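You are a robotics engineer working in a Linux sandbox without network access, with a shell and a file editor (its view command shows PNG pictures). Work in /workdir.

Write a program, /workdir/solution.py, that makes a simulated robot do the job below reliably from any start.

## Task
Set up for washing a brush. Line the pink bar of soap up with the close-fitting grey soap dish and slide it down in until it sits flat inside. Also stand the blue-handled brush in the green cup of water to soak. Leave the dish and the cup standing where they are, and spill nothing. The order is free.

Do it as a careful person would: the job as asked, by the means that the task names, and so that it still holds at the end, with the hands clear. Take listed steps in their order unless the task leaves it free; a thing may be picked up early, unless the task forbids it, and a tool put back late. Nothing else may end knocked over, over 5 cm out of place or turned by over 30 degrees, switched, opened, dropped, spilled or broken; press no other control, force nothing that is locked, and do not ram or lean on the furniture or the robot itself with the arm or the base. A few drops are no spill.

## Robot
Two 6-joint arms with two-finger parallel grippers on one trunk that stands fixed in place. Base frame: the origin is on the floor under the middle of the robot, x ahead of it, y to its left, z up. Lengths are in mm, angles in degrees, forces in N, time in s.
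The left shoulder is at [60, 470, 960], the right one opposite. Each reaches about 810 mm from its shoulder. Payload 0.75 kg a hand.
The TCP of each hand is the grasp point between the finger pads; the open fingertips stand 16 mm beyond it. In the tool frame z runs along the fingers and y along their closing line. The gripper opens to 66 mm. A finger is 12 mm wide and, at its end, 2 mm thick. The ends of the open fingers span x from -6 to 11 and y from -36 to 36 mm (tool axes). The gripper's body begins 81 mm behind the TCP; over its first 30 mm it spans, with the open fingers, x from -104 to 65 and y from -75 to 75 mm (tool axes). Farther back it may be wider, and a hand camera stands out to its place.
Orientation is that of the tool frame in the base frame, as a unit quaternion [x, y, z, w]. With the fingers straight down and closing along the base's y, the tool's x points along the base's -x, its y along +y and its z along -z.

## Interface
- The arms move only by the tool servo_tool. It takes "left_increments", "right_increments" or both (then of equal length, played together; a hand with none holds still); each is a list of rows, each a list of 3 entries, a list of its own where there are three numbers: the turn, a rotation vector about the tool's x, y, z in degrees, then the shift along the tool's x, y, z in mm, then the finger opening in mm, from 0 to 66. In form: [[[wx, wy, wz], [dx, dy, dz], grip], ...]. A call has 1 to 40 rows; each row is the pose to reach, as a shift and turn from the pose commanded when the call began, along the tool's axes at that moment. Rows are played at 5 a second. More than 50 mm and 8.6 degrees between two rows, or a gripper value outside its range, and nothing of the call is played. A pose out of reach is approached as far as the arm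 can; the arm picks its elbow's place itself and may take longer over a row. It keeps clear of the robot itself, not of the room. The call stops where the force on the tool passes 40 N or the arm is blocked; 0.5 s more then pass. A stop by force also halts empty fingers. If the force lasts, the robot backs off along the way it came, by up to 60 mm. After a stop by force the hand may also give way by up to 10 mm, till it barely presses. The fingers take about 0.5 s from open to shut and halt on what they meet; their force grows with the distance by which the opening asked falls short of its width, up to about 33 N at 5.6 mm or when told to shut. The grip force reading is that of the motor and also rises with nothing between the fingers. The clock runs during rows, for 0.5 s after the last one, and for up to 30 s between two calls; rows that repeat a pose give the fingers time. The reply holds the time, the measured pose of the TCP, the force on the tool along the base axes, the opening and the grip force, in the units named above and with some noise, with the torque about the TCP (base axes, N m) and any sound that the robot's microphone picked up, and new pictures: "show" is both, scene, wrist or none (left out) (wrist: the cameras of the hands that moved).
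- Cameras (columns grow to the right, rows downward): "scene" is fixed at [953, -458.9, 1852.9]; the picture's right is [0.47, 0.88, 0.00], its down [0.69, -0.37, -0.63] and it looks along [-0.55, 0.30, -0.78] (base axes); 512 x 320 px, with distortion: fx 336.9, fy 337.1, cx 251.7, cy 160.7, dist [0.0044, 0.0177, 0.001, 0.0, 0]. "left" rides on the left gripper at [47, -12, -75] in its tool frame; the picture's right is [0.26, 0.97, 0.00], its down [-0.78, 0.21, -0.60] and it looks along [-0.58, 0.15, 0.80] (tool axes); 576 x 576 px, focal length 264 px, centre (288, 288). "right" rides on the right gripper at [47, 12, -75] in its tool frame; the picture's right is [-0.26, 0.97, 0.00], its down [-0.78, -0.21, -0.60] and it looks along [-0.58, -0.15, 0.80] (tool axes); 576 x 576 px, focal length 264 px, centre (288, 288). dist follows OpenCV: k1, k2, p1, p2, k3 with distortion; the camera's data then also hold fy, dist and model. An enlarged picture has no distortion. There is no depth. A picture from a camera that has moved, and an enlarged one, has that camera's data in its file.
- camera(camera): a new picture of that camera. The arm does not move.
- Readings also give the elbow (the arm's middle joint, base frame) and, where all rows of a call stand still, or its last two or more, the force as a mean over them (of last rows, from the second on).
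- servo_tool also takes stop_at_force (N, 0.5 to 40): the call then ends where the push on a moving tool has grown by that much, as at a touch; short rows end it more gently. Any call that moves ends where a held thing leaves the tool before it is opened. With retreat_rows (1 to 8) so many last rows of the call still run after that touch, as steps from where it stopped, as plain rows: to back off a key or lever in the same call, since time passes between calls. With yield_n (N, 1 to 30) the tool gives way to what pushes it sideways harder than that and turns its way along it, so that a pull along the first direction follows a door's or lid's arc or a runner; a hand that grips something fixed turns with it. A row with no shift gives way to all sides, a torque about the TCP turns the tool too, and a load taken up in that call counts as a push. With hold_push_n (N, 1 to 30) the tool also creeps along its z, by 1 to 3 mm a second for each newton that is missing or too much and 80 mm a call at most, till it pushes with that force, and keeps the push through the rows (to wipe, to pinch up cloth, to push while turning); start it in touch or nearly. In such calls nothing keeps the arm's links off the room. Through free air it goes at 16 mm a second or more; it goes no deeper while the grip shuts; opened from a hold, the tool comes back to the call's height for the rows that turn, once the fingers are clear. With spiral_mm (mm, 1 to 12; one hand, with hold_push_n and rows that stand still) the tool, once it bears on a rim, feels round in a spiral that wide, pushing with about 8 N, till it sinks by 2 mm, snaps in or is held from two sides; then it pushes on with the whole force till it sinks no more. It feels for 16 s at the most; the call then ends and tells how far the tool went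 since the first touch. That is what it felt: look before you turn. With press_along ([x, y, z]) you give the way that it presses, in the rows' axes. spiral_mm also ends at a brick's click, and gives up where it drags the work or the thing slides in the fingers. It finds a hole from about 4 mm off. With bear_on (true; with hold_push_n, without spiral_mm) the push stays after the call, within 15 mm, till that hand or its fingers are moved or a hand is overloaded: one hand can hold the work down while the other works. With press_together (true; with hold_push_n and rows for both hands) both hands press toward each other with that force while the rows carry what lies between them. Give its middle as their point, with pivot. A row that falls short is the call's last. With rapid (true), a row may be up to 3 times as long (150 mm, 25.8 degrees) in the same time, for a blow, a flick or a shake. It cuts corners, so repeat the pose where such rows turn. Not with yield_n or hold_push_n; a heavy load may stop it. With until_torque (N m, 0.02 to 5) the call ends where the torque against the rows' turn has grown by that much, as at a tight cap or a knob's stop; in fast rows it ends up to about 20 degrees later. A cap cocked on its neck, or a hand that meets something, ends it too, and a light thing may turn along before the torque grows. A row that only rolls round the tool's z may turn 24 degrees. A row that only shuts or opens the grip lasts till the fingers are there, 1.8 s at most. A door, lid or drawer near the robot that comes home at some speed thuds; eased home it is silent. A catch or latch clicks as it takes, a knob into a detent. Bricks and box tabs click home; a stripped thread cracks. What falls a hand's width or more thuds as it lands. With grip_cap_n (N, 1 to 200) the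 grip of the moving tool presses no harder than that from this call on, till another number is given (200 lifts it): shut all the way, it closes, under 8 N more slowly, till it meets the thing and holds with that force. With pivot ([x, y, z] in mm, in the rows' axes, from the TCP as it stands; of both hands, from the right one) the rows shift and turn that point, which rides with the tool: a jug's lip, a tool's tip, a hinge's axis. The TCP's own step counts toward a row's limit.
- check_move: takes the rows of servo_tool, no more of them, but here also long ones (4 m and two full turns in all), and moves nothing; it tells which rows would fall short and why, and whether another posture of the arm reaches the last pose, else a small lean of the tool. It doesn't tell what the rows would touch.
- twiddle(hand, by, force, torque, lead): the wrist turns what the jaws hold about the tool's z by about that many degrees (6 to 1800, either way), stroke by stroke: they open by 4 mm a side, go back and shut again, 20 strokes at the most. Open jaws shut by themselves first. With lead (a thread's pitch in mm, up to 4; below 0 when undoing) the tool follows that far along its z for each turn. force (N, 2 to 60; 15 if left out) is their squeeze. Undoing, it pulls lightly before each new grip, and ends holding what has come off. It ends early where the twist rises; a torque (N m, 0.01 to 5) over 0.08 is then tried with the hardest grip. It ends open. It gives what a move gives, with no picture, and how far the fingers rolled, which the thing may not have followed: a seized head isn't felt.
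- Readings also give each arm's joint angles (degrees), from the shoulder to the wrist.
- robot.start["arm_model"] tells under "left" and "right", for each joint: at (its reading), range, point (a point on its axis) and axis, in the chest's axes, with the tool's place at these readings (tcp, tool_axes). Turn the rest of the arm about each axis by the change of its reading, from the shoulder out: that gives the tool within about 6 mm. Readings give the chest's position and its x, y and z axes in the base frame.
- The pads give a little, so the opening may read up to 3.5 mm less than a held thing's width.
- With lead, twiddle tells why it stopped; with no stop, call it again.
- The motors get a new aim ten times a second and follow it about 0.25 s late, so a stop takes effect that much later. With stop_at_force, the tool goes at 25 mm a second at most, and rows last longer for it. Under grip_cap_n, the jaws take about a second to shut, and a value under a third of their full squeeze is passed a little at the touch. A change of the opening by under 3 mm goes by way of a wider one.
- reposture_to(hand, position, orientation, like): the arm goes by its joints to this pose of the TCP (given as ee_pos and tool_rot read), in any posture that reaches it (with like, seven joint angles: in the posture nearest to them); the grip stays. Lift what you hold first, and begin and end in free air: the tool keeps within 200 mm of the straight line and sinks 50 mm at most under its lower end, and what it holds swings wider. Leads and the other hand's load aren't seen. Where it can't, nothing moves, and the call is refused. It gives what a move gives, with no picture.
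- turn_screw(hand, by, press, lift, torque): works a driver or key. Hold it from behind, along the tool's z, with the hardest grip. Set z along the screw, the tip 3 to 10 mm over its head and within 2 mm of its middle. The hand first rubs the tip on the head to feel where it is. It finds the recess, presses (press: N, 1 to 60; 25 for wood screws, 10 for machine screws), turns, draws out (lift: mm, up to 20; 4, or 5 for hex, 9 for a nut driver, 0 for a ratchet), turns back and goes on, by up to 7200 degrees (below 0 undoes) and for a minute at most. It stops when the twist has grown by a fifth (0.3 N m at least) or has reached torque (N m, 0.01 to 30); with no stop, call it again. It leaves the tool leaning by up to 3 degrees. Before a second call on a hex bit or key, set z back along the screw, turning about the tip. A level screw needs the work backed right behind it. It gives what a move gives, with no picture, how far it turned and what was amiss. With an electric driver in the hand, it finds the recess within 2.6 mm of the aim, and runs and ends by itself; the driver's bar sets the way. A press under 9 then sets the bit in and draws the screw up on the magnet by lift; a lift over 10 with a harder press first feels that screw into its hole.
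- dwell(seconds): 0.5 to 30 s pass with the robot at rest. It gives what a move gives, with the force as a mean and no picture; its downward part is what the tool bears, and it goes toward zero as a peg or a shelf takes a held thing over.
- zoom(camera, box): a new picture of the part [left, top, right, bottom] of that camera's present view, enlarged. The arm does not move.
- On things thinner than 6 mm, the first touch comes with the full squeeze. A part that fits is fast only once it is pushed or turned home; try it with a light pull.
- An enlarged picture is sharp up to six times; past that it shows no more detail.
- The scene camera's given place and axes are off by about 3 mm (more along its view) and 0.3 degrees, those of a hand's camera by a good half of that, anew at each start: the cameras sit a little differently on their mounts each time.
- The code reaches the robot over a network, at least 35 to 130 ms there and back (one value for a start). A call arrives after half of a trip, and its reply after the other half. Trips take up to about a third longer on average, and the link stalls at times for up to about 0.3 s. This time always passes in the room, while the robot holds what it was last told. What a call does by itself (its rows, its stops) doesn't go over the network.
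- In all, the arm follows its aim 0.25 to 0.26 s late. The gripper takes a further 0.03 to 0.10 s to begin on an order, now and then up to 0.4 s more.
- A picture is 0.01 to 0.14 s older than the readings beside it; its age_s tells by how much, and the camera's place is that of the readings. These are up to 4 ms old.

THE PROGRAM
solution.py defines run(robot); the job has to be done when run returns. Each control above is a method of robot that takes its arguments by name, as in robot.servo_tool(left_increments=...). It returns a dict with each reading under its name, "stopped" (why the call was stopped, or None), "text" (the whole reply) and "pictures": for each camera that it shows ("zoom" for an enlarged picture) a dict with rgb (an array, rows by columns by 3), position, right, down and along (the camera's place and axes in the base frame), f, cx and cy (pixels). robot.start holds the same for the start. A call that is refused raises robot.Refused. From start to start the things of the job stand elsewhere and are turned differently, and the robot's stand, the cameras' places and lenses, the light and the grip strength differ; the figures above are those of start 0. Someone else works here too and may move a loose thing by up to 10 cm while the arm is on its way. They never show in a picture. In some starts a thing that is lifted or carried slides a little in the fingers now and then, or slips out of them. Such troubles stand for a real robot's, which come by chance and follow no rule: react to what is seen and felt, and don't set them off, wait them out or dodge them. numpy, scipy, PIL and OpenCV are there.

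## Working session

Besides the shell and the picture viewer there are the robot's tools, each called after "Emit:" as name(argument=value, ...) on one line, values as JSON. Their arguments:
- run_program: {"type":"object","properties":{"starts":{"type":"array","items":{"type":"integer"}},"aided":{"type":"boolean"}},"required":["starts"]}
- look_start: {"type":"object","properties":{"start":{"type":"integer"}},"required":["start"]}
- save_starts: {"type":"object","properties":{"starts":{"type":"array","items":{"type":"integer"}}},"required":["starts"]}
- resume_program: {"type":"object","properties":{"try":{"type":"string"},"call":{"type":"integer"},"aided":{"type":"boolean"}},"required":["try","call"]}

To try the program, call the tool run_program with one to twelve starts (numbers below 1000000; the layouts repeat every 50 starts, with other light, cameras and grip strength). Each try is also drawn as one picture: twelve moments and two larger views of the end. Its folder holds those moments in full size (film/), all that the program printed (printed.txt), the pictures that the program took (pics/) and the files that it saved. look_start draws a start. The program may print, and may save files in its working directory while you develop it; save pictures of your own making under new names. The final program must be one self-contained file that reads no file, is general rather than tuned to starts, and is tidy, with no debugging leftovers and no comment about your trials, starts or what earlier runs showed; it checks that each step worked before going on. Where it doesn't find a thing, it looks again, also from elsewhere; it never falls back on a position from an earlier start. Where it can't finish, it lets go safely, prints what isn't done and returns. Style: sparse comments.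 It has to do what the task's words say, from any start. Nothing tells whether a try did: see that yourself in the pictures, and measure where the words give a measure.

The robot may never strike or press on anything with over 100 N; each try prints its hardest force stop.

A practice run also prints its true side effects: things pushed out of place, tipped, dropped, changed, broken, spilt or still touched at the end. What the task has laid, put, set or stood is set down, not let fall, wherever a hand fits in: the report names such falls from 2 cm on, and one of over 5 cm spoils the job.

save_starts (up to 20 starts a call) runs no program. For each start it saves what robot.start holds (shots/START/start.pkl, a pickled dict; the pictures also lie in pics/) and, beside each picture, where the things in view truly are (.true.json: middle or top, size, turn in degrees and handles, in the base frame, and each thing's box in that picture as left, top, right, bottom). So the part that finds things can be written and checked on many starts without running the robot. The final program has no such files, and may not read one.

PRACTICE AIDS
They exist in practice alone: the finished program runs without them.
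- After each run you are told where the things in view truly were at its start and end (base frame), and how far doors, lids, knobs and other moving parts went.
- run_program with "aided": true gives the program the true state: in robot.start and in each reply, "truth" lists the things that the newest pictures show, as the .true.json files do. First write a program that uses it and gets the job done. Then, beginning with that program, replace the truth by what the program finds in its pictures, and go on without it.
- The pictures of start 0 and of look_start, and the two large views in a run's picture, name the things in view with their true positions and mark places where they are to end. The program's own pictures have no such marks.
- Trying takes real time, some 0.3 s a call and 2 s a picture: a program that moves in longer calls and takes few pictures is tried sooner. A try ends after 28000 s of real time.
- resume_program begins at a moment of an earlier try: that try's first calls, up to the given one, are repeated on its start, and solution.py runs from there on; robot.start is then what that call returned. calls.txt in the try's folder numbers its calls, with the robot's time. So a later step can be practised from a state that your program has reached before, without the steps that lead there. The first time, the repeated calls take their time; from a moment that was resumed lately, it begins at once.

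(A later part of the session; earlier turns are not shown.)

```bash
cd /workdir && ls && wc -l src/* && cat src/f_job.py
```

```text
__pycache__
build.sh
dev
lay.py
m0.png
m1.png
m2.png
m3.png
o.txt
o2.txt
pics
reach.py
replay.txt
runs
shots
solution.py
src
start0
tab.py
v.png
w.png
w0.png
w1.png
   92 src/a_geom.py
   96 src/b_view.py
  371 src/c_things.py
  103 src/d_map.py
  250 src/e_arm.py
  552 src/f_job.py
 1464 total
# ---------------------------------------------------------------- the job

DETOUR = 6.0  # the strain that justifies laying a thing down to grip it anew
CRAMPED = 40.0  # the strain that justifies letting the fingers touch the dish
PUSH = 46.0  # how far a thing is pushed when the fingers cannot get at it
SURE = 0.65  # the merit from which a thing counts as seen
SLANTS = 0, -8, 8, -16, 16, -30, 30, -60, 60
TRIES = 12


def excess(value, scale):
    return (np.maximum(value, 0) / scale) ** 2


class Job:
    def __init__(self, robot):
        self.robot = robot
        self.arms = [Arm(robot, "left"), Arm(robot, "right")]
        self.dish, self.cup = Dish(), Cup()
        self.soap, self.brush = Soap(self.dish), Brush(self.cup)
        self.things = [self.cup, self.dish, self.soap, self.brush]
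        self.scene = View(robot.start["pictures"]["scene"])
        self.map = TableMap()

    # ------------------------------------------------------------ seeing

    def enlarge(self, pixel, width, beyond):
        size = np.minimum(np.array([1, 0.625]) * max(width, 86), self.scene.size)
        corner = np.clip(pixel - size / 2, 0, self.scene.size - size)
        box = np.r_[corner, corner + size].round().astype(int).tolist()
        view = View(self.robot.zoom(camera="scene", box=box)["pictures"]["zoom"])
        for arm in self.arms:
            arm.hide_in(view, beyond)
        return view

    def zoom(self, point, width=400):
        return self.enlarge(self.scene.project(point), width / self.scene.mm_per_pixel(point), point)

    def sweep(self):
        """Enlarged pictures of the whole work area; they also go into the map."""
        middle = np.array([480, 0, TABLE])
        width = max(440 / self.scene.mm_per_pixel(middle), 86)
        stride = np.array([0.88, 0.53]) * width
        uv = self.scene.project(np.array(list(product(range(250, 760, 25), range(-550, 560, 25), [TABLE]))))
        uv = uv[self.scene.shows(uv) & (sample(self.scene.table, uv) > 0)]
        counts = np.ceil(np.ptp(uv, axis=0) / stride)
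        first = (uv.min(0) + uv.max(0) - counts * stride) / 2
        cells, numbers = np.unique((uv - first) // stride, axis=0, return_counts=True)
        views = [self.enlarge(first + (cell + 0.5) * stride, width, middle) for cell in cells[numbers > 6]]
        for view in views:
            self.map.add(view)
        return views

    def hand_view(self, arm):
        """The hand's picture, and whether it told where the hand truly is."""
        view = arm.picture()
        fix = self.map.locate(view, arm.pose, arm.mount)
        if fix:
            arm.adjust_to(*fix)
        view.pose = arm.pose @ arm.mount
        return view, bool(fix)

    def may_lean(self, thing):
        return any(other.distance(carry(thing.pose, thing.points)).min() < 20 for other in self.others(thing))

    def others(self, *left_out):
        carried = [arm.load for arm in self.arms]
        return [thing for thing in self.things if thing.pose is not None and thing not in [*left_out, *carried]]

    def mask_cup(self, thing, view):
        """The cup is tall enough to hide the things on the table."""
        if thing is not self.cup and self.cup.pose is not None:
            points = carry(self.cup.pose, self.cup.upper_part)
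            ahead = view.depth(points) > 5
            if ahead.any():
                view.hide(points[ahead])
        return view

    def confirm(self, thing, point):
        """Look closely round the point for the thing."""
        for _ in range(2):
            view = self.mask_cup(thing, self.zoom(point))
            for arm in self.arms:
                if arm.load:
                    view.hide(carry(arm.pose @ inv(arm.grasp), arm.load.hull))
            found = thing.detect(view)
            if thing.pose is not None and thing.holder is None:
                found.append(thing.judge(view, thing.pose))
            merit, T = best_of(found)
            if merit < 0.3 or norm(thing.middle(T) - point) < 35:
                break
            point = thing.middle(T)
        if merit > SURE:
            thing.pose = T
        return merit > SURE

    def spot(self, thing, views):
        found = [item for view in views for item in thing.detect(self.mask_cup(thing, view))]
        found.sort(key=lambda item: -item[0])
        return any(self.confirm(thing, thing.middle(T)) for merit, T in found[:4] if merit > 0.2)

    def search(self, thing):
        """Look for the thing with the cameras of the free hands."""
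        for arm in self.arms:
            if arm.load is None:
                for y in (330, 80):
                    self.travel(arm, shift(390, y * arm.side, 1110) @ turn("y", 195))
                    view, located = self.hand_view(arm)
                    merit, T = best_of(thing.detect(self.mask_cup(thing, view)))
                    if merit > (SURE if located else 0.5):
                        thing.pose = T
                        self.park(arm)
                        return True
                self.park(arm)
        return False

    def find(self, thing, views=()):
        found = (thing.pose is not None and self.confirm(thing, thing.middle(thing.pose))
                 or self.spot(thing, views) or self.spot(thing, self.sweep()) or self.search(thing))
        if not found:
            thing.pose = None
        return found

    def find_in_holder(self, thing, views=()):
        view = self.zoom(thing.holder.middle(thing.holder.pose), thing.holder.surround)
        T = thing.pose_in_holder([view, *views])
        if T is not None:
            thing.pose = T
        out_of_sight = view.shows(view.project(carry(thing.holder.pose, thing.holder.core))).mean() < 0.4
        return T is not None or out_of_sight and thing.pose is not None and thing.is_home()

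    # ------------------------------------------------------------ planning

    def clearance(self, arm, q, gap, obstacles, carried=None):
        """The least distance of the arm, and of what it carries, from the table and the obstacles."""
        tool = arm.frames(q)[2]
        tips = np.vstack([finger(gap, -1), finger(gap, 1)] + ([] if carried is None else [carried]))
        parts = [(carry(tool, tips), -6), (carry(tool, BODY), 3), (arm.links(q), 45)]
        least = np.inf
        for points, radius in parts:
            walls = np.minimum(790 - points[..., 0], 680 - np.abs(points[..., 1]))
            floor = points[..., 2] - TABLE + (28 if radius < 0 else 0)
            distances = [walls, floor] + [thing.distance(points) for thing in obstacles]
            least = np.minimum(least, np.min(distances, axis=(0, -1)) - radius)
        return least

    def swing_room(self, arm, q):
        """How near the brush could come to the cup if it slid and swung down in the fingers."""
        if arm.load is not self.brush or self.cup.pose is None:
            return np.inf
        tool = arm.frames(q)[2]
        ways = np.linspace((tool @ inv(arm.grasp))[:, :3, 0], -UP, 5)
        ways /= norm(ways, axis=-1, keepdims=True)
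        return self.cup.distance((tool @ PADS)[:, :3] + np.multiply.outer(np.linspace(0, 195, 9), ways)).min()

    def strain(self, arm, poses, thing, left_out, rise):
        """How awkward it is to come down to each tool pose."""
        flat = poses.reshape(-1, 4, 4)
        total = np.zeros(len(flat))
        for share in (0, 0.33, 0.67, 1):
            usable = np.isfinite(total)
            q, lean = arm.solve(raised(flat[usable], share * rise))
            lean = lean / (1 + 2 * share)
            slack = arm.slack(q)[:, [0, 1, 3, 4, 5]].min(1)
            room = np.full(len(q), -1.0)
            fits = (lean < 16) & (slack > 3)
            room[fits] = self.clearance(arm, q[fits], thing.opening, self.others(thing, *left_out))
            cost = (excess(lean, 3.5) + excess(60 - q[:, 2], 15) + excess(20 - slack, 10)
                    + excess(30 - room, 11) + excess(8 - room, 1.5))
            total[usable] = np.maximum(total[usable], np.where(room > 0, cost, np.inf))
        return total.reshape(poses.shape[:-2])

    def home_strain(self, arm, thing, grasps):
        poses = thing.homes()[:, None] @ grasps
        return self.strain(arm, poses, thing, thing.passable, thing.stages[0]) + thing.home_strain

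    def hindrance(self):
        """For each home of the brush, how much its handle there would hinder setting the soap in."""
        soap, lying, costs = self.soap, self.brush.pose, []
        if self.dish.pose is None or soap.pose is not None and soap.is_home():
            return 0
        for pose in self.brush.standing():
            self.brush.pose = pose
            costs.append(min(self.home_strain(arm, soap, soap.grasps[SPOTS == 0]).min() for arm in self.arms))
        self.brush.pose = lying
        costs = np.minimum(costs, 100)
        return np.max([np.roll(costs, swing) for swing in range(-2, 3)], 0)[:, None] - costs.min()

    def room(self, thing, poses):
        return np.min([other.distance(carry(poses, thing.hull)) for other in self.others(thing)], axis=(0, -1))

    def rests(self, thing):
        """Poses on the bare table where the thing can be laid."""
        places = np.array(list(product(range(280, 600, 35), range(-420, 421, 40), [TABLE + thing.rest])))
        poses = (shift(places)[:, None] @ turn("z", np.arange(0, 360, 20))).reshape(-1, 4, 4)
        room = np.minimum(self.room(thing, poses), self.map.room(carry(poses, thing.hull)).min(1) + 12)
        return poses[room >= min(35, np.percentile(room, 95))]

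    def onward(self, thing, rests):
        """The least strain of taking the thing home from each of the rests."""
        grasps, own_strain = thing.grasps[SPOTS == 0], thing.grasp_strain[SPOTS == 0]
        return np.min([self.strain(arm, rests[:, None] @ grasps, thing, [], 60)
                       + own_strain + self.home_strain(arm, thing, grasps).min(0) for arm in self.arms], axis=(0, 2))

    def easiest(self, thing, cost):
        """The arm and the number of the pose with the least cost."""
        if np.isinf(cost.min()):
            thing.blocked += 1
            raise Setback("it cannot be reached")
        a, g = np.unravel_index(cost.argmin(), cost.shape)
        return self.arms[a], g

    def taking(self, thing, left_out=()):
        poses = thing.pose @ thing.grasps
        return np.array([self.strain(arm, poses, thing, left_out, 70) for arm in self.arms]) + thing.grasp_strain

    def choose_grasp(self, thing):
        taking = np.minimum(self.taking(thing), self.taking(thing, thing.passable) + CRAMPED)
        cost = taking + [self.home_strain(arm, thing, thing.grasps).min(0) for arm in self.arms]
        if cost.min() > taking.min() + DETOUR:
            rests = self.rests(thing)
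            onward = self.onward(thing, rests)[:, None] + DETOUR
            for arm, direct, first in zip(self.arms, cost, taking):
                usable = first < taking.min() + DETOUR
                laying = self.strain(arm, rests[:, None] @ thing.grasps[usable], thing, [], 60)
                direct[usable] = np.minimum(direct[usable], first[usable] + (laying + onward).min(0))
        arm, g = self.easiest(thing, cost)
        return arm, thing.grasps[g]

    def choose_rest(self, arm, thing, onward=True):
        """Where to lay the load, and the strain; one that has turned in the fingers goes down at a slant."""
        rests = self.rests(thing)
        for slant in SLANTS:
            tilted = turn("y", slant)
            poses = rests @ raised(tilted, thing.hull[:, 2].min() - carry(tilted, thing.hull)[:, 2].min())
            cost = self.strain(arm, poses @ arm.grasp, thing, [], 60) + abs(slant) / 2
            if np.isfinite(cost.min()):
                cost += norm(rests[:, :3, 3] - arm.pose[:3, 3], axis=1) / 400
                if onward:
                    cost += self.onward(thing, rests)
                return poses[cost.argmin()], cost.min()
        return None, np.inf

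    def beside_cup(self, arm, T):
        """The pose T, shifted toward the hand till a dangling brush would miss the cup."""
        ring = rounded_box(130, 130, 130, 0) + [*(self.cup.pose - T)[:2, 3], 0]
        poses = shift(ring) @ T
        cost = self.strain(arm, poses, self.brush, [], 0) + norm(poses[:, :3, 3] - arm.pose[:3, 3], axis=1) / 5
        return poses[cost.argmin()] if np.isfinite(cost.min()) else T

    def choose_stroke(self, thing):
        """Tool poses that take shut fingertips behind the thing and push it to where it is nearer and has more room."""
        ways = turn("z", heading(thing.pose[:3, 0]) + thing.pushes)[:, :3, 0]
        ends = shift(PUSH * ways) @ thing.pose
        far = np.min([norm(ends[:, :3, 3] - arm.shoulder, axis=1) for arm in self.arms], 0)
        room = self.room(thing, ends)
        way = ways[(np.maximum(far, 560) / 3 + excess(40 - room, 8) + excess(-room, 2)).argmin()]
        behind = (thing.hull @ thing.pose[:3, :3].T @ way).min()
        run = np.linspace(behind - (32 if self.may_lean(thing) else 9), behind + PUSH, 40)
        points = [*thing.middle(thing.pose)[:2], TABLE + 12] + np.outer(run, way)
        points[:, 2] = TABLE + np.clip(40 - thing.holder.distance(points), 1.5 * thing.rest, 37)
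        tools = (turn("z", np.arange(0, 180, 15))[:, None] @ thing.grasps[SPOTS == 0]).reshape(-1, 4, 4)
        strokes = shift(points) @ tools[:, None]
        cost = [self.strain(arm, strokes[:, [0, -1]], thing, thing.passable, 60).max(1) for arm in self.arms]
        arm, g = self.easiest(thing, cost + excess(angle(tools[:, :3, 2], -UP), 15))
        return arm, strokes[g]

    # ------------------------------------------------------------ moving

    def travel(self, arm, T):
        """Go to the pose T by the lowest way that keeps clear of everything."""
        goal = arm.joints_for(T)
        carried = carry(inv(arm.grasp), arm.load.hull) if arm.load else None
        best, most = None, -np.inf
        for rise, drop in sorted(product((0, 25, 60, 110, 170, 240), (0, 25, 60, 110, 170)), key=sum):
            path = arm.path(goal, rise, drop)
            room = self.clearance(arm, path, arm.gap, self.others(), carried)
            spare = min(room.min() - min(room[0], room[-1], 35), room[20:-20].min() - (20 if arm.load else 35),
                        self.swing_room(arm, path[20:-20]) - 10)
            if spare > most:
                best, most = path, spare
            if spare > -2:
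                break
        arm.follow(best)
        arm.settle(goal, 5, 2)

    def back_off(self, arm):
        """Rise out of the work, opening the fingers if they hold nothing."""
        if arm.load is None and arm.grip == 0:
            arm.set_grip(min(arm.gap + 14, 66))
        lowest = carry(arm.pose @ inv(arm.grasp), arm.load.hull)[:, 2].min() if arm.load else arm.pose[2, 3] - 16
        height = (115 if arm.load is self.brush else 42) + TABLE - lowest
        if height > 5:
            arm.move(raised(arm.pose, height), tries=0)

    def park(self, arm):
        if np.abs(arm.readings - PARKED).max() > 5:
            if arm.pose[2, 3] < 1100 or abs(arm.q[3]) > 30:
                self.travel(arm, arm.frames(PARKED)[2])
            arm.reposture(PARKED)
        if arm.grip != 66:
            arm.set_grip(66)

    def descend(self, arm, sight, stages, within, way=UP):
        """Come down in stages, looking and correcting at each; `sight` tells the pose to reach."""
        goal = sight()
        for height in stages:
            for _ in range(3):
                arm.move(shift(height * way) @ goal)
                goal = sight()
                if norm(arm.miss(shift(height * way) @ goal)[:2]) < within:
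                    break
        return goal

    # ------------------------------------------------------------ handling

    def track(self, thing, views, leeway, firm):
        views = [self.mask_cup(thing, view) for view in views]
        for reach in (10, 28):
            T, support, visible = thing.fit(views, thing.pose, leeway, reach)
            if visible < 0.2:
                return
            if support > firm:
                thing.pose = T
                return
        raise Setback(f"the {thing.name} is not where it was")

    def look_at(self, arm, thing, in_doubt=False):
        wrist, located = self.hand_view(arm)
        views = [wrist, self.zoom(thing.middle(thing.pose))] if located else [wrist]
        if in_doubt and thing is self.brush and thing.merit(wrist, thing.pose) < 0.3:
            T, good = thing.leaning(views)
            thing.pose = T if good else thing.pose
        if self.may_lean(thing):
            self.track(thing, views, LOOSE, 0.5)
            thing.pose = thing.with_roll(wrist, thing.pose)
        else:
            thing.pose = shift(*thing.pose[:2, 3], TABLE + thing.rest) @ turn("z", heading(thing.pose[:3, 0]))
            self.track(thing, views, LYING if located else LOOSE * [0.3, 0.3, 1, 1, 1, 1], thing.firm)
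        if max(thing.merit(view, thing.pose) for view in views) < 0.1:
            raise Setback("it looks different from close by")

    def approach(self, thing):
        arm, grasp = self.choose_grasp(thing)
        self.park(self.arms[arm is self.arms[0]])
        if arm.grip != thing.opening:
            arm.set_grip(thing.opening)
        self.travel(arm, raised(thing.pose @ grasp, 85))
        return arm, grasp

    def pick(self, thing):
        def sight():
            self.look_at(arm, thing)
            return thing.pose @ grasp

        arm, grasp = self.approach(thing)
        if self.may_lean(thing) or thing.tries > 1:
            self.look_at(arm, thing, in_doubt=True)
            arm, grasp = self.approach(thing)
        crowded = self.may_lean(thing)
        goal = self.descend(arm, sight, (thing.rest + 18,), 2.5)
        arm.move(goal, step=8, tries=1)
        goal = sight()
        if arm.miss(goal)[2] < -3 and not crowded:
            arm.move(goal, step=8, tries=0)
        if norm(arm.miss(goal) @ thing.pose[:3, :3] / thing.play) > 1:
            raise Setback("the fingers did not get round it")
        arm.set_grip(0)
        if not thing.widths[0] < arm.gap < thing.widths[1] + (0 if crowded else 5):
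            raise Setback("the fingers missed it or caught something else too")
        arm.load, arm.grasp = thing, inv(thing.pose) @ arm.pose
        arm.move(raised(arm.pose, TABLE + thing.rest + 42 - min(thing.pose[2, 3], TABLE + 40)), tries=0)
        return arm

    def look_at_load(self, arm):
        """Measure how the load sits in the fingers; returns views in which it is masked."""
        thing = arm.load
        wrist, located = self.hand_view(arm)
        guess = arm.pose @ inv(arm.grasp)
        scene = self.zoom(guess[:3, 3] + guess[:3, 0] * (thing is self.brush) * 90, 520)
        views = [wrist] if thing is self.soap else [scene] + [wrist] * located
        T, support, _ = thing.fit(views, guess, GRIPPED, 16)
        if support < 0.6 and thing is self.brush:
            far, far_support, _ = thing.fit(views, thing.slid([scene, wrist], guess, arm.pose), GRIPPED, 16)
            if far_support > max(support + 0.25, 0.65):
                arm.grasp = inv(far) @ arm.pose
                raise Setback("it has moved in the fingers")
        if support > 0.35:
            arm.grasp = inv(thing.with_roll(wrist, T)) @ arm.pose
        thing.pose = arm.pose @ inv(arm.grasp)
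        for view in (wrist, scene):
            view.hide(carry(thing.pose, thing.points))
        return [scene, wrist] if located else views

    def release(self, arm, goal):
        """Fingers that part widely inside the dish can jam in it, so see that the load has stayed behind."""
        thing, held = arm.load, arm.gap
        for parting in thing.partings:
            arm.move(goal, step=5, tries=1)
            thing.pose, arm.load = arm.pose @ inv(arm.grasp), None
            arm.set_grip(held + parting)
            closing = arm.pose[:3, 1]
            away = -arm.pose[:3, 2] if abs(thing.pose[2, 0]) > 0.7 else UP - closing * closing[2]
            arm.move(shift(68 * away) @ arm.pose, tries=0)
            wrist, located = self.hand_view(arm)
            if thing.fit([wrist], arm.pose @ inv(arm.grasp), GRIPPED)[1] < 0.6:
                break
        return [wrist] * located

    def lay_down(self, arm, rest):
        def sight():
            self.look_at_load(arm)
            return rest @ arm.grasp

        if rest is None:
            raise Setback("there is no place to lay it")
        self.travel(arm, raised(rest @ arm.grasp, 42))
        self.release(arm, self.descend(arm, sight, (15,), 8))

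    def place(self, arm):
        thing = arm.load
        self.look_at_load(arm)
        self.confirm(thing.holder, thing.holder.middle(thing.holder.pose))
        cost = self.home_strain(arm, thing, arm.grasp[None])[:, 0]
        if cost.min() > DETOUR:
            rest, other_cost = self.choose_rest(arm, thing)
            if other_cost + DETOUR < cost.min():
                return self.lay_down(arm, rest)
        if np.isinf(cost.min()):
            raise Setback(f"the {thing.holder.name} cannot be reached")

        def sight():
            self.track(thing.holder, self.look_at_load(arm), LYING, thing.holder.firm)
            return thing.homes()[cost.argmin()] @ arm.grasp

        home = thing.homes()[cost.argmin()]
        way = UP - [*home[:2, 0] * thing.slant, 0]
        above = shift(thing.stages[0] * way) @ home @ arm.grasp
        if thing is self.brush:
            self.travel(arm, self.beside_cup(arm, above))
        self.travel(arm, above)
        goal = self.descend(arm, sight, thing.stages[1:], 2 if thing is self.soap else 5, way)
        self.find_in_holder(thing, self.release(arm, goal))

    def tip_flat(self, soap):
        """The bar can come to rest on its rounded edge; a touch on its higher side tips it flat."""
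        cost = np.array([self.strain(arm, soap.touches(), soap, [self.dish], 60) for arm in self.arms])
        arm, g = self.easiest(soap, cost + soap.grasp_strain[SPOTS == 0])

        def sight():
            self.look_at(arm, soap)
            return soap.touches()[g]

        self.travel(arm, raised(soap.touches()[g], 60))
        goal = self.descend(arm, sight, (15,), 2)
        if not soap.is_home():
            arm.set_grip(0)
            arm.move(goal, step=3, tries=1)
            arm.move(raised(arm.pose, 30), step=4, tries=0)

    def rake(self, thing):
        def sight():
            self.hand_view(arm)
            return stroke[0]

        arm, stroke = self.choose_stroke(thing)
        thing.blocked = min(thing.blocked, 1)
        self.travel(arm, raised(stroke[0], 70))
        self.descend(arm, sight, (40,), 4)
        arm.set_grip(0)
        arm.move(stroke[0], step=8)
        arm.follow([arm.joints_for(T) for T in stroke], step=4)

    def attempt(self, thing):
        if thing.pose is None or thing.holder.pose is None:
            thing.tries += 3
            raise Setback(f"it or the {thing.holder.name} is not to be seen")
        if thing is self.soap and thing.tries % 3:
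            if thing.is_inside():
                return self.tip_flat(thing)
            if thing.is_beside(10 if self.taking(thing).min() < CRAMPED else 25):
                return self.rake(thing)
        if thing.blocked > 1 and thing.tries % 3:
            return self.rake(thing)
        if thing is self.brush:
            thing.home_strain = self.hindrance()
        arm = self.pick(thing)
        for _ in range(2):
            try:
                return self.place(arm)
            except Setback as setback:
                if arm.load is None:
                    raise
                print(f"Coming in afresh with the {thing.name}: {setback}.")
                self.back_off(arm)
                if not self.find(thing.holder):
                    raise
        self.place(arm)

    def clear(self, arm):
        """Lay down what the hand holds and take the hand out of the way."""
        for _ in range(4):
            try:
                self.back_off(arm)
                if arm.load:
                    self.lay_down(arm, self.choose_rest(arm, arm.load, onward=False)[0])
                return self.park(arm)
            except Setback as setback:
                print(f"The {arm.name} hand is not clear yet: {setback}.")

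    def survey(self):
        """Find everything; returns the things that are not home yet."""
        views = []
        if not self.map.weight.any():
            views = self.sweep()
            for arm in self.arms:
                self.hand_view(arm)
        for holder in (self.cup, self.dish):
            self.find(holder, views)
        left = []
        for thing in (self.soap, self.brush):
            if thing.holder.pose is None or not self.find_in_holder(thing):
                self.find(thing, views)
                left.append(thing)
            elif not thing.is_home():
                left.append(thing)
        return left

    def work(self):
        left = [self.soap, self.brush]
        for _ in range(3 * TRIES):
            for arm in self.arms:
                self.clear(arm)
            try:
                left = self.survey()
                thing = min(left, key=lambda thing: (thing.tries // 8, thing.blocked), default=None)
                if thing is None or thing.tries >= TRIES or any(arm.load for arm in self.arms):
                    break
                thing.tries += 1
                print(f"Working on the {thing.name}.")
                self.attempt(thing)
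            except Setback as setback:
                print(f"Setback: {setback}.")
        return left


def run(robot):
    left = Job(robot).work()
    for thing in left:
        print(f"Not done: the {thing.name} is not in the {thing.holder.name}.")
    if not left:
        print("Done: the soap lies in the dish and the brush stands in the cup.")
```

```bash
cd /workdir && cat src/c_things.py
```

```text
# ---------------------------------------------------------------- things

# How far a thing may differ from a guess: turns about, then shifts along, its own axes.
LYING = np.array([0, 0, 60, 60, 60, 0.0])
LOOSE = np.array([12, 12, 60, 60, 60, 10.0])
GRIPPED = np.array([0, 25, 6, 25, 5, 10.0])
REACHES = np.array([28, 16, 10, 6, 3, 2, 1.5])


def outline(view, points, count=100):
    """Evenly spaced points of a convex body's outline, as weights on `points`, with normals."""
    uv = view.project(points)
    a = cv2.convexHull(uv.astype(np.float32), returnPoints=False)[:, 0]
    b = np.roll(a, -1)
    lengths = norm(uv[b] - uv[a], axis=1) + 1e-9
    run = np.r_[0, np.cumsum(lengths)]
    at = (np.arange(count) + 0.5) * run[-1] / count
    k = np.searchsorted(run, at) - 1
    a, b = a[k], b[k]
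    depth = view.mm_per_pixel(points)
    t = (at - run[k]) / lengths[k]
    t = t * depth[a] / (t * depth[a] + (1 - t) * depth[b])
    weights = np.zeros((count, len(points)))
    weights[np.arange(count), a] = 1 - t
    weights[np.arange(count), b] += t
    normals = (uv[b] - uv[a])[:, ::-1] * [1, -1] / lengths[k, None]
    return weights, normals * np.sign(((uv[a] - uv[a].mean(0)) * normals).sum())


def find_edges(image, uv, normals, reach):
    """Where `image` falls most steeply along each normal, and by how much."""
    steps = np.arange(-np.ceil(reach) - 2, np.ceil(reach) + 2.1, 0.5)
    profile = sample(image, uv[:, None] + steps[:, None] * normals[:, None])
    fall, steps = profile[:, :-4] - profile[:, 4:], steps[2:-2]
    k = 1 + (fall * np.exp(-0.4 * (steps / reach) ** 2))[:, 1:-1].argmax(1)
    i = np.arange(len(uv))
    offset = steps[k] + 0.5 * peak_offset(fall[i, k - 1], fall[i, k], fall[i, k + 1])
    return uv + offset[:, None] * normals, fall[i, k]


def best_of(found):
    return max(found, key=lambda item: item[0], default=(0, None))


class Thing:
    """A thing known by its colour and convex outline; `pose` is where it was last seen."""
    yaws = range(0, 180, 10)
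    uncoloured, firm, freedom = 0, 0.65, 1

    def __init__(self, holder=None):
        self.pose = None
        self.holder = holder
        self.tries = self.blocked = 0

    def middle(self, T):
        return T[:3] @ np.r_[np.mean(self.bounds[:2], 0), 1]

    def reliable(self, points):
        return np.ones(len(points), bool)

    def distance(self, points):
        low, high, corner = self.bounds
        beyond = np.abs(carry(inv(self.pose), points) - np.add(low, high) / 2) - np.subtract(high, low) / 2
        side = norm(np.maximum(beyond[..., :2] + corner, 0), axis=-1) - corner
        top = beyond[..., 2]
        return np.hypot(np.maximum(side, 0), np.maximum(top, 0)) + np.minimum(np.maximum(side, top), 0)

    def fit(self, views, guess, leeway=LYING, reach=10):
        """Move `guess` onto edges within `reach`.

        Returns the pose, the share of its visible outline that lies on edges, and the share visible.
        """
        images = [self.contrast(*view.tone) for view in views]
        fits = [self.refine(views, images, guess, leeway * self.freedom, REACHES[REACHES <= most])
                for most in (reach, 3)]
        return max(fits, key=lambda fit: fit[1] * fit[2])

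    def refine(self, views, images, guess, leeway, reaches):
        """The parameters are a change of pose and, for each view, how far its edges bleed outward."""
        def posed(x):
            return guess @ nudge(np.eye(4), x[:6])

        def misses(x):
            T = posed(x)
            return np.concatenate([(((view.project(carry(T, local)) - edge) * normal).sum(1) + bleed) / slack
                                   for (view, local, edge, normal, slack), bleed in zip(found, x[6:])])

        x = np.zeros(6 + len(views))
        for reach in reaches:
            found, visible = [], 0
            for view, image in zip(views, images):
                weights, normals = outline(view, carry(posed(x), self.points))
                local = weights @ self.points
                points = carry(posed(x), local)
                uv, scale = view.project(points), view.mm_per_pixel(points)
                edges, strength = find_edges(image, uv, normals, np.clip(reach / np.median(scale), 2.5, 40))
                seen = view.shows(uv) & self.reliable(local)
                good = seen & view.shows(edges) & (strength > 0.03)
                visible += seen.sum()
                found.append((view, local[good], edges[good], normals[good],
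                              np.maximum(0.6, 0.4 / scale[good]) * max(1, reach / 2.5)))
            if sum(len(item[1]) for item in found) < 12:
                return guess, 0.0, visible / 100
            x = robust_fit(misses, np.r_[leeway / 6, [0.2] * len(views)], x)[0]
        return posed(x), (np.abs(misses(x)) < 2.5).sum() / visible, visible / 100

    def with_roll(self, view, T):
        return T

    def merit(self, view, T):
        """The share of the thing's core that shows its colour."""
        uv = view.project(carry(T, self.core))
        seen = view.shows(uv)
        return (self.colour(*view.tone_at(uv)) & seen).sum(-1) / np.maximum(seen.sum(-1), 8) + self.uncoloured

    def patches(self, view):
        """Patches of the thing's colour and of about its size, as points at its height."""
        on_table = morph(view.table, cv2.MORPH_DILATE, self.overhang) > view.hidden
        mask = morph(morph(self.colour(*view.tone) & on_table, cv2.MORPH_CLOSE, 5), cv2.MORPH_OPEN, self.grain)
        found = []
        for contour in cv2.findContours(mask, cv2.RETR_EXTERNAL, cv2.CHAIN_APPROX_NONE)[0]:
            points = view.on_plane(contour[:, 0], TABLE + self.height)
            area = cv2.contourArea(cv2.convexHull(points[:, :2].astype(np.float32)))
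            x, y, _ = points.mean(0)
            if 0.15 < area / self.area < 5 and 150 < x < 800 and abs(y) < 700:
                found.append((abs(np.log(area / self.area)), points))
        return [points for _, points in sorted(found, key=lambda item: item[0])]

    def guesses(self, view, patch):
        """The poses round a patch at which the outline meets the most contrast."""
        image, middle = self.contrast(*view.tone), (patch.max(0) + patch.min(0)) / 2
        shifts = np.array(list(product(range(-60, 61, 4), range(-60, 61, 4), [self.rest - self.height])))
        found = []
        for yaw in self.yaws:
            T = shift(middle) @ turn("z", yaw)
            weights, normals = outline(view, carry(T, self.points), 40)
            uv = view.project(carry(T, weights @ self.points) + shifts[:, None])
            step = normals * 3 / view.mm_per_pixel(middle)
            fall = np.clip(sample(image, uv - step) - sample(image, uv + step), -0.01, 0.08)
            score = (fall * view.shows(uv - step) * view.shows(uv + step)).sum(1)
            found.append((score.max(), shift(shifts[score.argmax()]) @ T))
        return [T for _, T in sorted(found, key=lambda item: -item[0])[:3]]

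    def judge(self, view, guess):
        """The pose near the guess at which the thing rests on the table, after its merit."""
        T, support, visible = self.fit([view], guess)
        return min(support + 0.8 - self.firm, self.merit(view, T)) * min(1, visible / 0.35), T

    def detect(self, view):
        return [best_of([self.judge(view, guess) for guess in self.guesses(view, patch)])
                for patch in self.patches(view)[:3]]


class Dish(Thing):
    """Origin on the table, x along its length. Its foot merges with its shadow, so only the rim counts."""
    name, height, rest, area, grain, overhang = "dish", 20, 0, 11000, 7, 1
    points = np.vstack([rounded_box(61, 43.8, 22, 23.6), rounded_box(49, 31.5, 14, 0)])
    core = rounded_box(57, 40, 19, 23)
    bounds = (-62, -45, 0), (62, 45, 24), 22
    firm, surround = 0.45, 400

    def reliable(self, points):
        return points[:, 2] > 22

    @staticmethod
    def contrast(r, g, b):
        return (blur(r + g + b, 6) - r - g - b) / 5

    @staticmethod
    def colour(r, g, b):
        return (g > 0.13) & (g < 0.68) & (np.abs(r - g) < 0.16 * g) & (np.abs(b - g) < 0.25 * g)


class Cup(Thing):
    """Origin on the table."""
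    name, height, rest, area, grain, overhang = "cup", 50, 0, 8000, 3, 41
    points = np.vstack([rounded_box(36.7, 36.7, 36.7, 99.5), rounded_box(28, 28, 28, 0)])
    core = np.vstack([rounded_box(33, 33, 33, 95), rounded_box(25, 25, 25, 8)])
    upper_part = np.vstack([points[:48], rounded_box(31, 31, 31, 32)])
    bounds = (-37, -37, 0), (37, 37, 100), 37
    yaws, uncoloured, freedom, surround = [0], 0.4, (1, 1, 0, 1, 1, 1), 640

    @staticmethod
    def contrast(r, g, b):
        return np.clip((g - (r + b) / 2) / (g + 0.1), 0, 0.3) - 0.3 * r

    @staticmethod
    def colour(r, g, b):
        return (g > 1.25 * r) & (g > 1.2 * b) & (g > 0.06)


SPOTS, FLIPS, TILTS = np.array(list(product(range(3), (0, 180), range(-45, 56, 5)))).T


def pinches(spots, dip):
    """Tool poses that close across a thing's y at the spots on its x, with the fingertips `dip` below it."""
    tips = shift(np.outer(5.2 * np.abs(np.sin(np.radians(TILTS))) - dip, UP))
    return (shift(np.outer(np.take(spots, SPOTS), [1, 0, 0])) @ turn("z", FLIPS) @ tips @ turn("y", 180 - TILTS)
            @ shift(-3, 0, -16))


class Soap(Thing):
    """Origin at its middle, x along its length."""
    name, height, rest, area, grain, overhang = "soap", 15, 15, 5000, 3, 15
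    points = np.vstack([rounded_box(21.7 + 22.4 * r, 22.4 * r, 21.2 * r, z * side) * [1, 1.232, 1]
                        for r, z in ((1, 3), (0.96, 7.2), (0.89, 10.2), (0.78, 12.5), (0.64, 14.3), (0.45, 15.4))
                        for side in (-1, 1)])
    core = 0.8 * points[::7]
    hull = np.vstack([rounded_box(43, 27, 22, z)[::3] for z in (-15, 15)])
    bounds = (-43, -28, -15), (43, 28, 15), 20
    grasps, grasp_strain = pinches((0, -17, 17), 9), ((TILTS + 5) / 24) ** 2 + 6 * (SPOTS > 0)
    widths, opening, partings, play = (45, 55.5), 66, (5.5, 3.5), 12
    stages, slant, pushes = (33, 20, 9), 0, np.arange(0, 360, 15)
    seatings = np.array(list(product((0, 180), (0, -9, 9))))
    home_strain = np.abs(seatings[:, 1:]) * 0.8

    @staticmethod
    def contrast(r, g, b):
        return np.clip(2 * (r - g) / (r + g + 1), 0, 0.25)

    @staticmethod
    def colour(r, g, b):
        return (r > 1.13 * g) & (r < 2.3 * g) & (b > 0.95 * g) & (b < 1.05 * r) & (r > 0.3)

    @property
    def passable(self):
        return [self.holder]

    def homes(self):
        yaws, rolls = self.seatings.T
        return self.holder.pose @ shift(np.outer(24 + 0.4 * np.abs(rolls), UP)) @ turn("z", yaws) @ turn("x", rolls)

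    def with_roll(self, view, T):
        """The outline hardly tells how the bar is rolled, but the place of the lettering on its top does."""
        seen = self.fit([view], T, LYING, 3)[0]
        x, y = np.meshgrid(np.arange(-22, 22.1, 0.25), np.arange(-13, 13.1, 0.25))
        uv = view.project(carry(seen, np.dstack([x, y, 14.2 - y * y / 90])))
        top = np.log(sample(view.rgb.sum(2), uv) + 20)
        strokes = np.abs(np.subtract(*(cv2.GaussianBlur(top, (0, 0), sigma, sigmaY=1.5) for sigma in (1.2, 4))))
        valid = morph(view.shows(uv), cv2.MORPH_ERODE, 17)
        rows = np.log((strokes * valid).sum(1) / (valid.sum(1) + 1e-6) + 1e-3)
        clarity = np.convolve(rows, np.repeat([-1 / 20, 0, 1 / 17, 0, -1 / 20], [10, 2, 17, 2, 10]), "valid")
        offset = y[20 + clarity.argmax(), 0]
        if clarity.max() < 0.8 or valid[clarity.argmax():][:41].mean() < 0.6:
            return T
        return T @ turn("x", -np.degrees(offset / 15))

    def pose_in_holder(self, views):
        """Its pose in the dish, or roughly that on the rim if it is near the dish but doesn't look flat."""
        scene = views[0]
        T, support, visible = self.fit(views, self.homes()[0], LOOSE * [0, 1, 0.3, 0.3, 0.3, 1])
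        if support > 0.5 and visible > 0.3 and self.merit(scene, T) > 0.5:
            return self.with_roll(views[-1], T)
        for patch in self.patches(scene)[:1]:
            middle = scene.on_plane(scene.project(patch.mean(0)), TABLE + 28)
            if self.holder.distance(middle[None])[0] < 40:
                merit, T = self.detect(scene)[0]
                if merit < 0.8 and self.merit(scene, T) > 0.6:
                    return shift(middle - T[:3, 3]) @ T
        return None

    def is_beside(self, gap):
        """Whether it lies outside the dish and no farther from it than the gap."""
        middle = np.array([[*self.pose[:2, 3], TABLE + 12]])
        return self.holder.distance(middle)[0] > 3 and self.holder.distance(carry(self.pose, self.points)).min() < gap

    def is_inside(self):
        T = inv(self.holder.pose) @ self.pose
        return norm(T[:2, 3]) < 13 and T[2, 3] < 29 and np.abs(T[1:3, 0]).max() < 0.17

    def is_home(self):
        return self.is_inside() and angle(self.pose[:3, 2], UP) < 7

    def touches(self):
        """Tool poses at which shut fingertips bear on the bar's higher side once it lies flat."""
        flat = shift(*self.pose[:2, 3], TABLE + 24) @ turn("z", heading(self.pose[:3, 0]))
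        return flat @ shift(0, 19 * np.sign(self.pose[2, 1]), 19) @ self.grasps[SPOTS == 0]


class Brush(Thing):
    """Origin on its axis where it is gripped, x toward the bristles. The outline is that of the handle."""
    name, height, rest, area, grain, overhang = "brush", 7, 6.5, 1900, 1, 15
    END, NECK, TIP = -73, 84, 139
    points = np.array([[x, r * np.cos(t), 0.84 * r * np.sin(t)]
                       for x, r in ((END, 1.5), (END + 2, 2.8), (-30, 5), (0, 6.5), (30, 7.3), (NECK, 5.8))
                       for t in np.arange(16) * np.pi / 8])
    # Points that look plain, pale blue (the bristles) and deep blue.
    probes = (np.array([*product(range(-72, -39, 8), (-11, 11), [0]), *product((-88, -80, 147, 155), (-6, 0, 6), [0])]),
              np.array(list(product(range(120, 137, 4), range(-8, 9, 4), [0]))),
              np.array(list(product(range(-68, 81, 4), [0], [0]))))
    hull = np.array([[x, side * (13 if x > 90 else 5), 0.0] for x in np.linspace(END, TIP, 15) for side in (-1, 1)])
    bounds = (END, -10, -7), (TIP, 10, 7), 5
    grasps = pinches((0, -42, 65), 5.6)
    grasp_strain = np.where(FLIPS, 2 + ((TILTS + 10) / 24) ** 2, ((TILTS - 12) / 24) ** 2) + 12 * (SPOTS > 0)
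    widths, opening, partings, play = (6, 15), 34, (32,), (20, 8, 8)
    stages, slant, pushes = (180, 105, 55, 20), 0.3, np.array([-90, 90])  # the slant centres its tip in the cup's mouth
    home_strain, freedom, passable = 0, (0, 1, 1, 1, 1, 1), ()

    @staticmethod
    def contrast(r, g, b):
        return np.clip((b - r) / (b + r + 0.1), 0, 0.4) * 0.5 - 0.25 * r

    @staticmethod
    def colour(r, g, b):
        return (b > 1.45 * r) & (b > 1.3 * g) & (r < 0.55) & (b > 0.12)

    def votes(self, view, T):
        """For the probes of each kind, 1 if one looks right, -1 if it looks wrong, and 0 if it doesn't tell."""
        votes = []
        for probes, scores in zip(self.probes, ((1, -1, -1), (-1, 1, -1), (-1, 0, 1))):
            uv = view.project(carry(T, probes))
            r, g, b = view.tone_at(uv)
            votes.append(np.choose(np.where(self.colour(r, g, b), 2, b - r > 0.08), scores) * view.shows(uv))
        return votes

    def guesses(self, view, patch):
        x, y, _ = patch.mean(0)
        along = heading(np.linalg.svd(patch - patch.mean(0), full_matrices=False)[2][0])
        yaws, slides = np.array(list(product(np.add.outer([0, 180], range(-6, 7, 2)).ravel(), range(-90, 80, 3)))).T
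        poses = shift(x, y, TABLE + self.rest) @ turn("z", along + yaws) @ shift(np.outer(slides, [1, 0, 0]))
        return [self.likeliest([view], poses)]

    def likeliest(self, views, poses):
        return poses[sum(np.hstack(self.votes(view, poses)).sum(1) for view in views).argmax()]

    def slid(self, views, T, tool):
        """Its likeliest pose if it has slid and swung far from T in the fingers."""
        x, _, z = (inv(T) @ tool)[:3] @ PADS
        slides = shift(np.array(list(product(range(-80, 71, 5), [0], (-6, 0, 6)))))
        poses = T @ shift(x, 0, z) @ turn("y", np.arange(-120, 121, 4))[:, None] @ slides
        return self.likeliest(views, poses.reshape(-1, 4, 4))

    def leaning(self, views):
        """The best fit with the bristles on the table and the handle on the cup's rim, and whether it is good."""
        yaws, offsets, pitches = np.array(list(product(range(0, 360, 2), range(-30, 31, 5), range(28, 45, 2)))).T
        out = np.sqrt(41 ** 2 - offsets ** 2) + 102 / np.tan(np.radians(pitches))
        poses = (raised(self.holder.pose, 3) @ turn("z", yaws) @ shift(np.column_stack([out, offsets, 0 * out]))
                 @ turn("y", pitches) @ shift(-self.TIP, 0, 0))
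        T, support, visible = self.fit(views, self.likeliest(views, poses), LOOSE)
        return T, support > 0.7 and visible > 0.5

    def merit(self, view, T):
        votes = np.hstack(self.votes(view, T))
        return votes.sum() / max(np.abs(votes).sum(), 30)

    def homes(self, pitch=72, tip=11):
        """Bristles on the cup's floor, the handle leaning across to the rim."""
        return (self.holder.pose @ turn("z", np.arange(0, 360, 10)) @ shift(tip, 0, 10) @ turn("y", pitch)
                @ shift(-self.TIP, 0, 0))

    def standing(self):
        """The poses in which it comes to rest from its homes."""
        return self.homes(64, 23)

    def pose_in_holder(self, views):
        """It stands in the cup if its blue shows in the cup's mouth, unless its bristles show outside."""
        mouth = carry(self.holder.pose, rounded_box(33, 33, 33, 99))
        blue = [(self.colour(*view.tone) & (view.fill(mouth) > view.hidden)).sum() * view.mm_per_pixel(mouth[0]) ** 2
                for view in views]
        if max(blue) < 100:
            return None
        T, good = self.leaning(views)
        if good and self.merit(views[0], T) > 0.8 and self.votes(views[0], T)[1].sum() > 8:
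            return T
        poses = self.standing()
        return poses[sum(self.votes(view, poses)[2].sum(1) for view in views).argmax()]

    def is_home(self):
        return self.pose[2, 0] < -0.85
```

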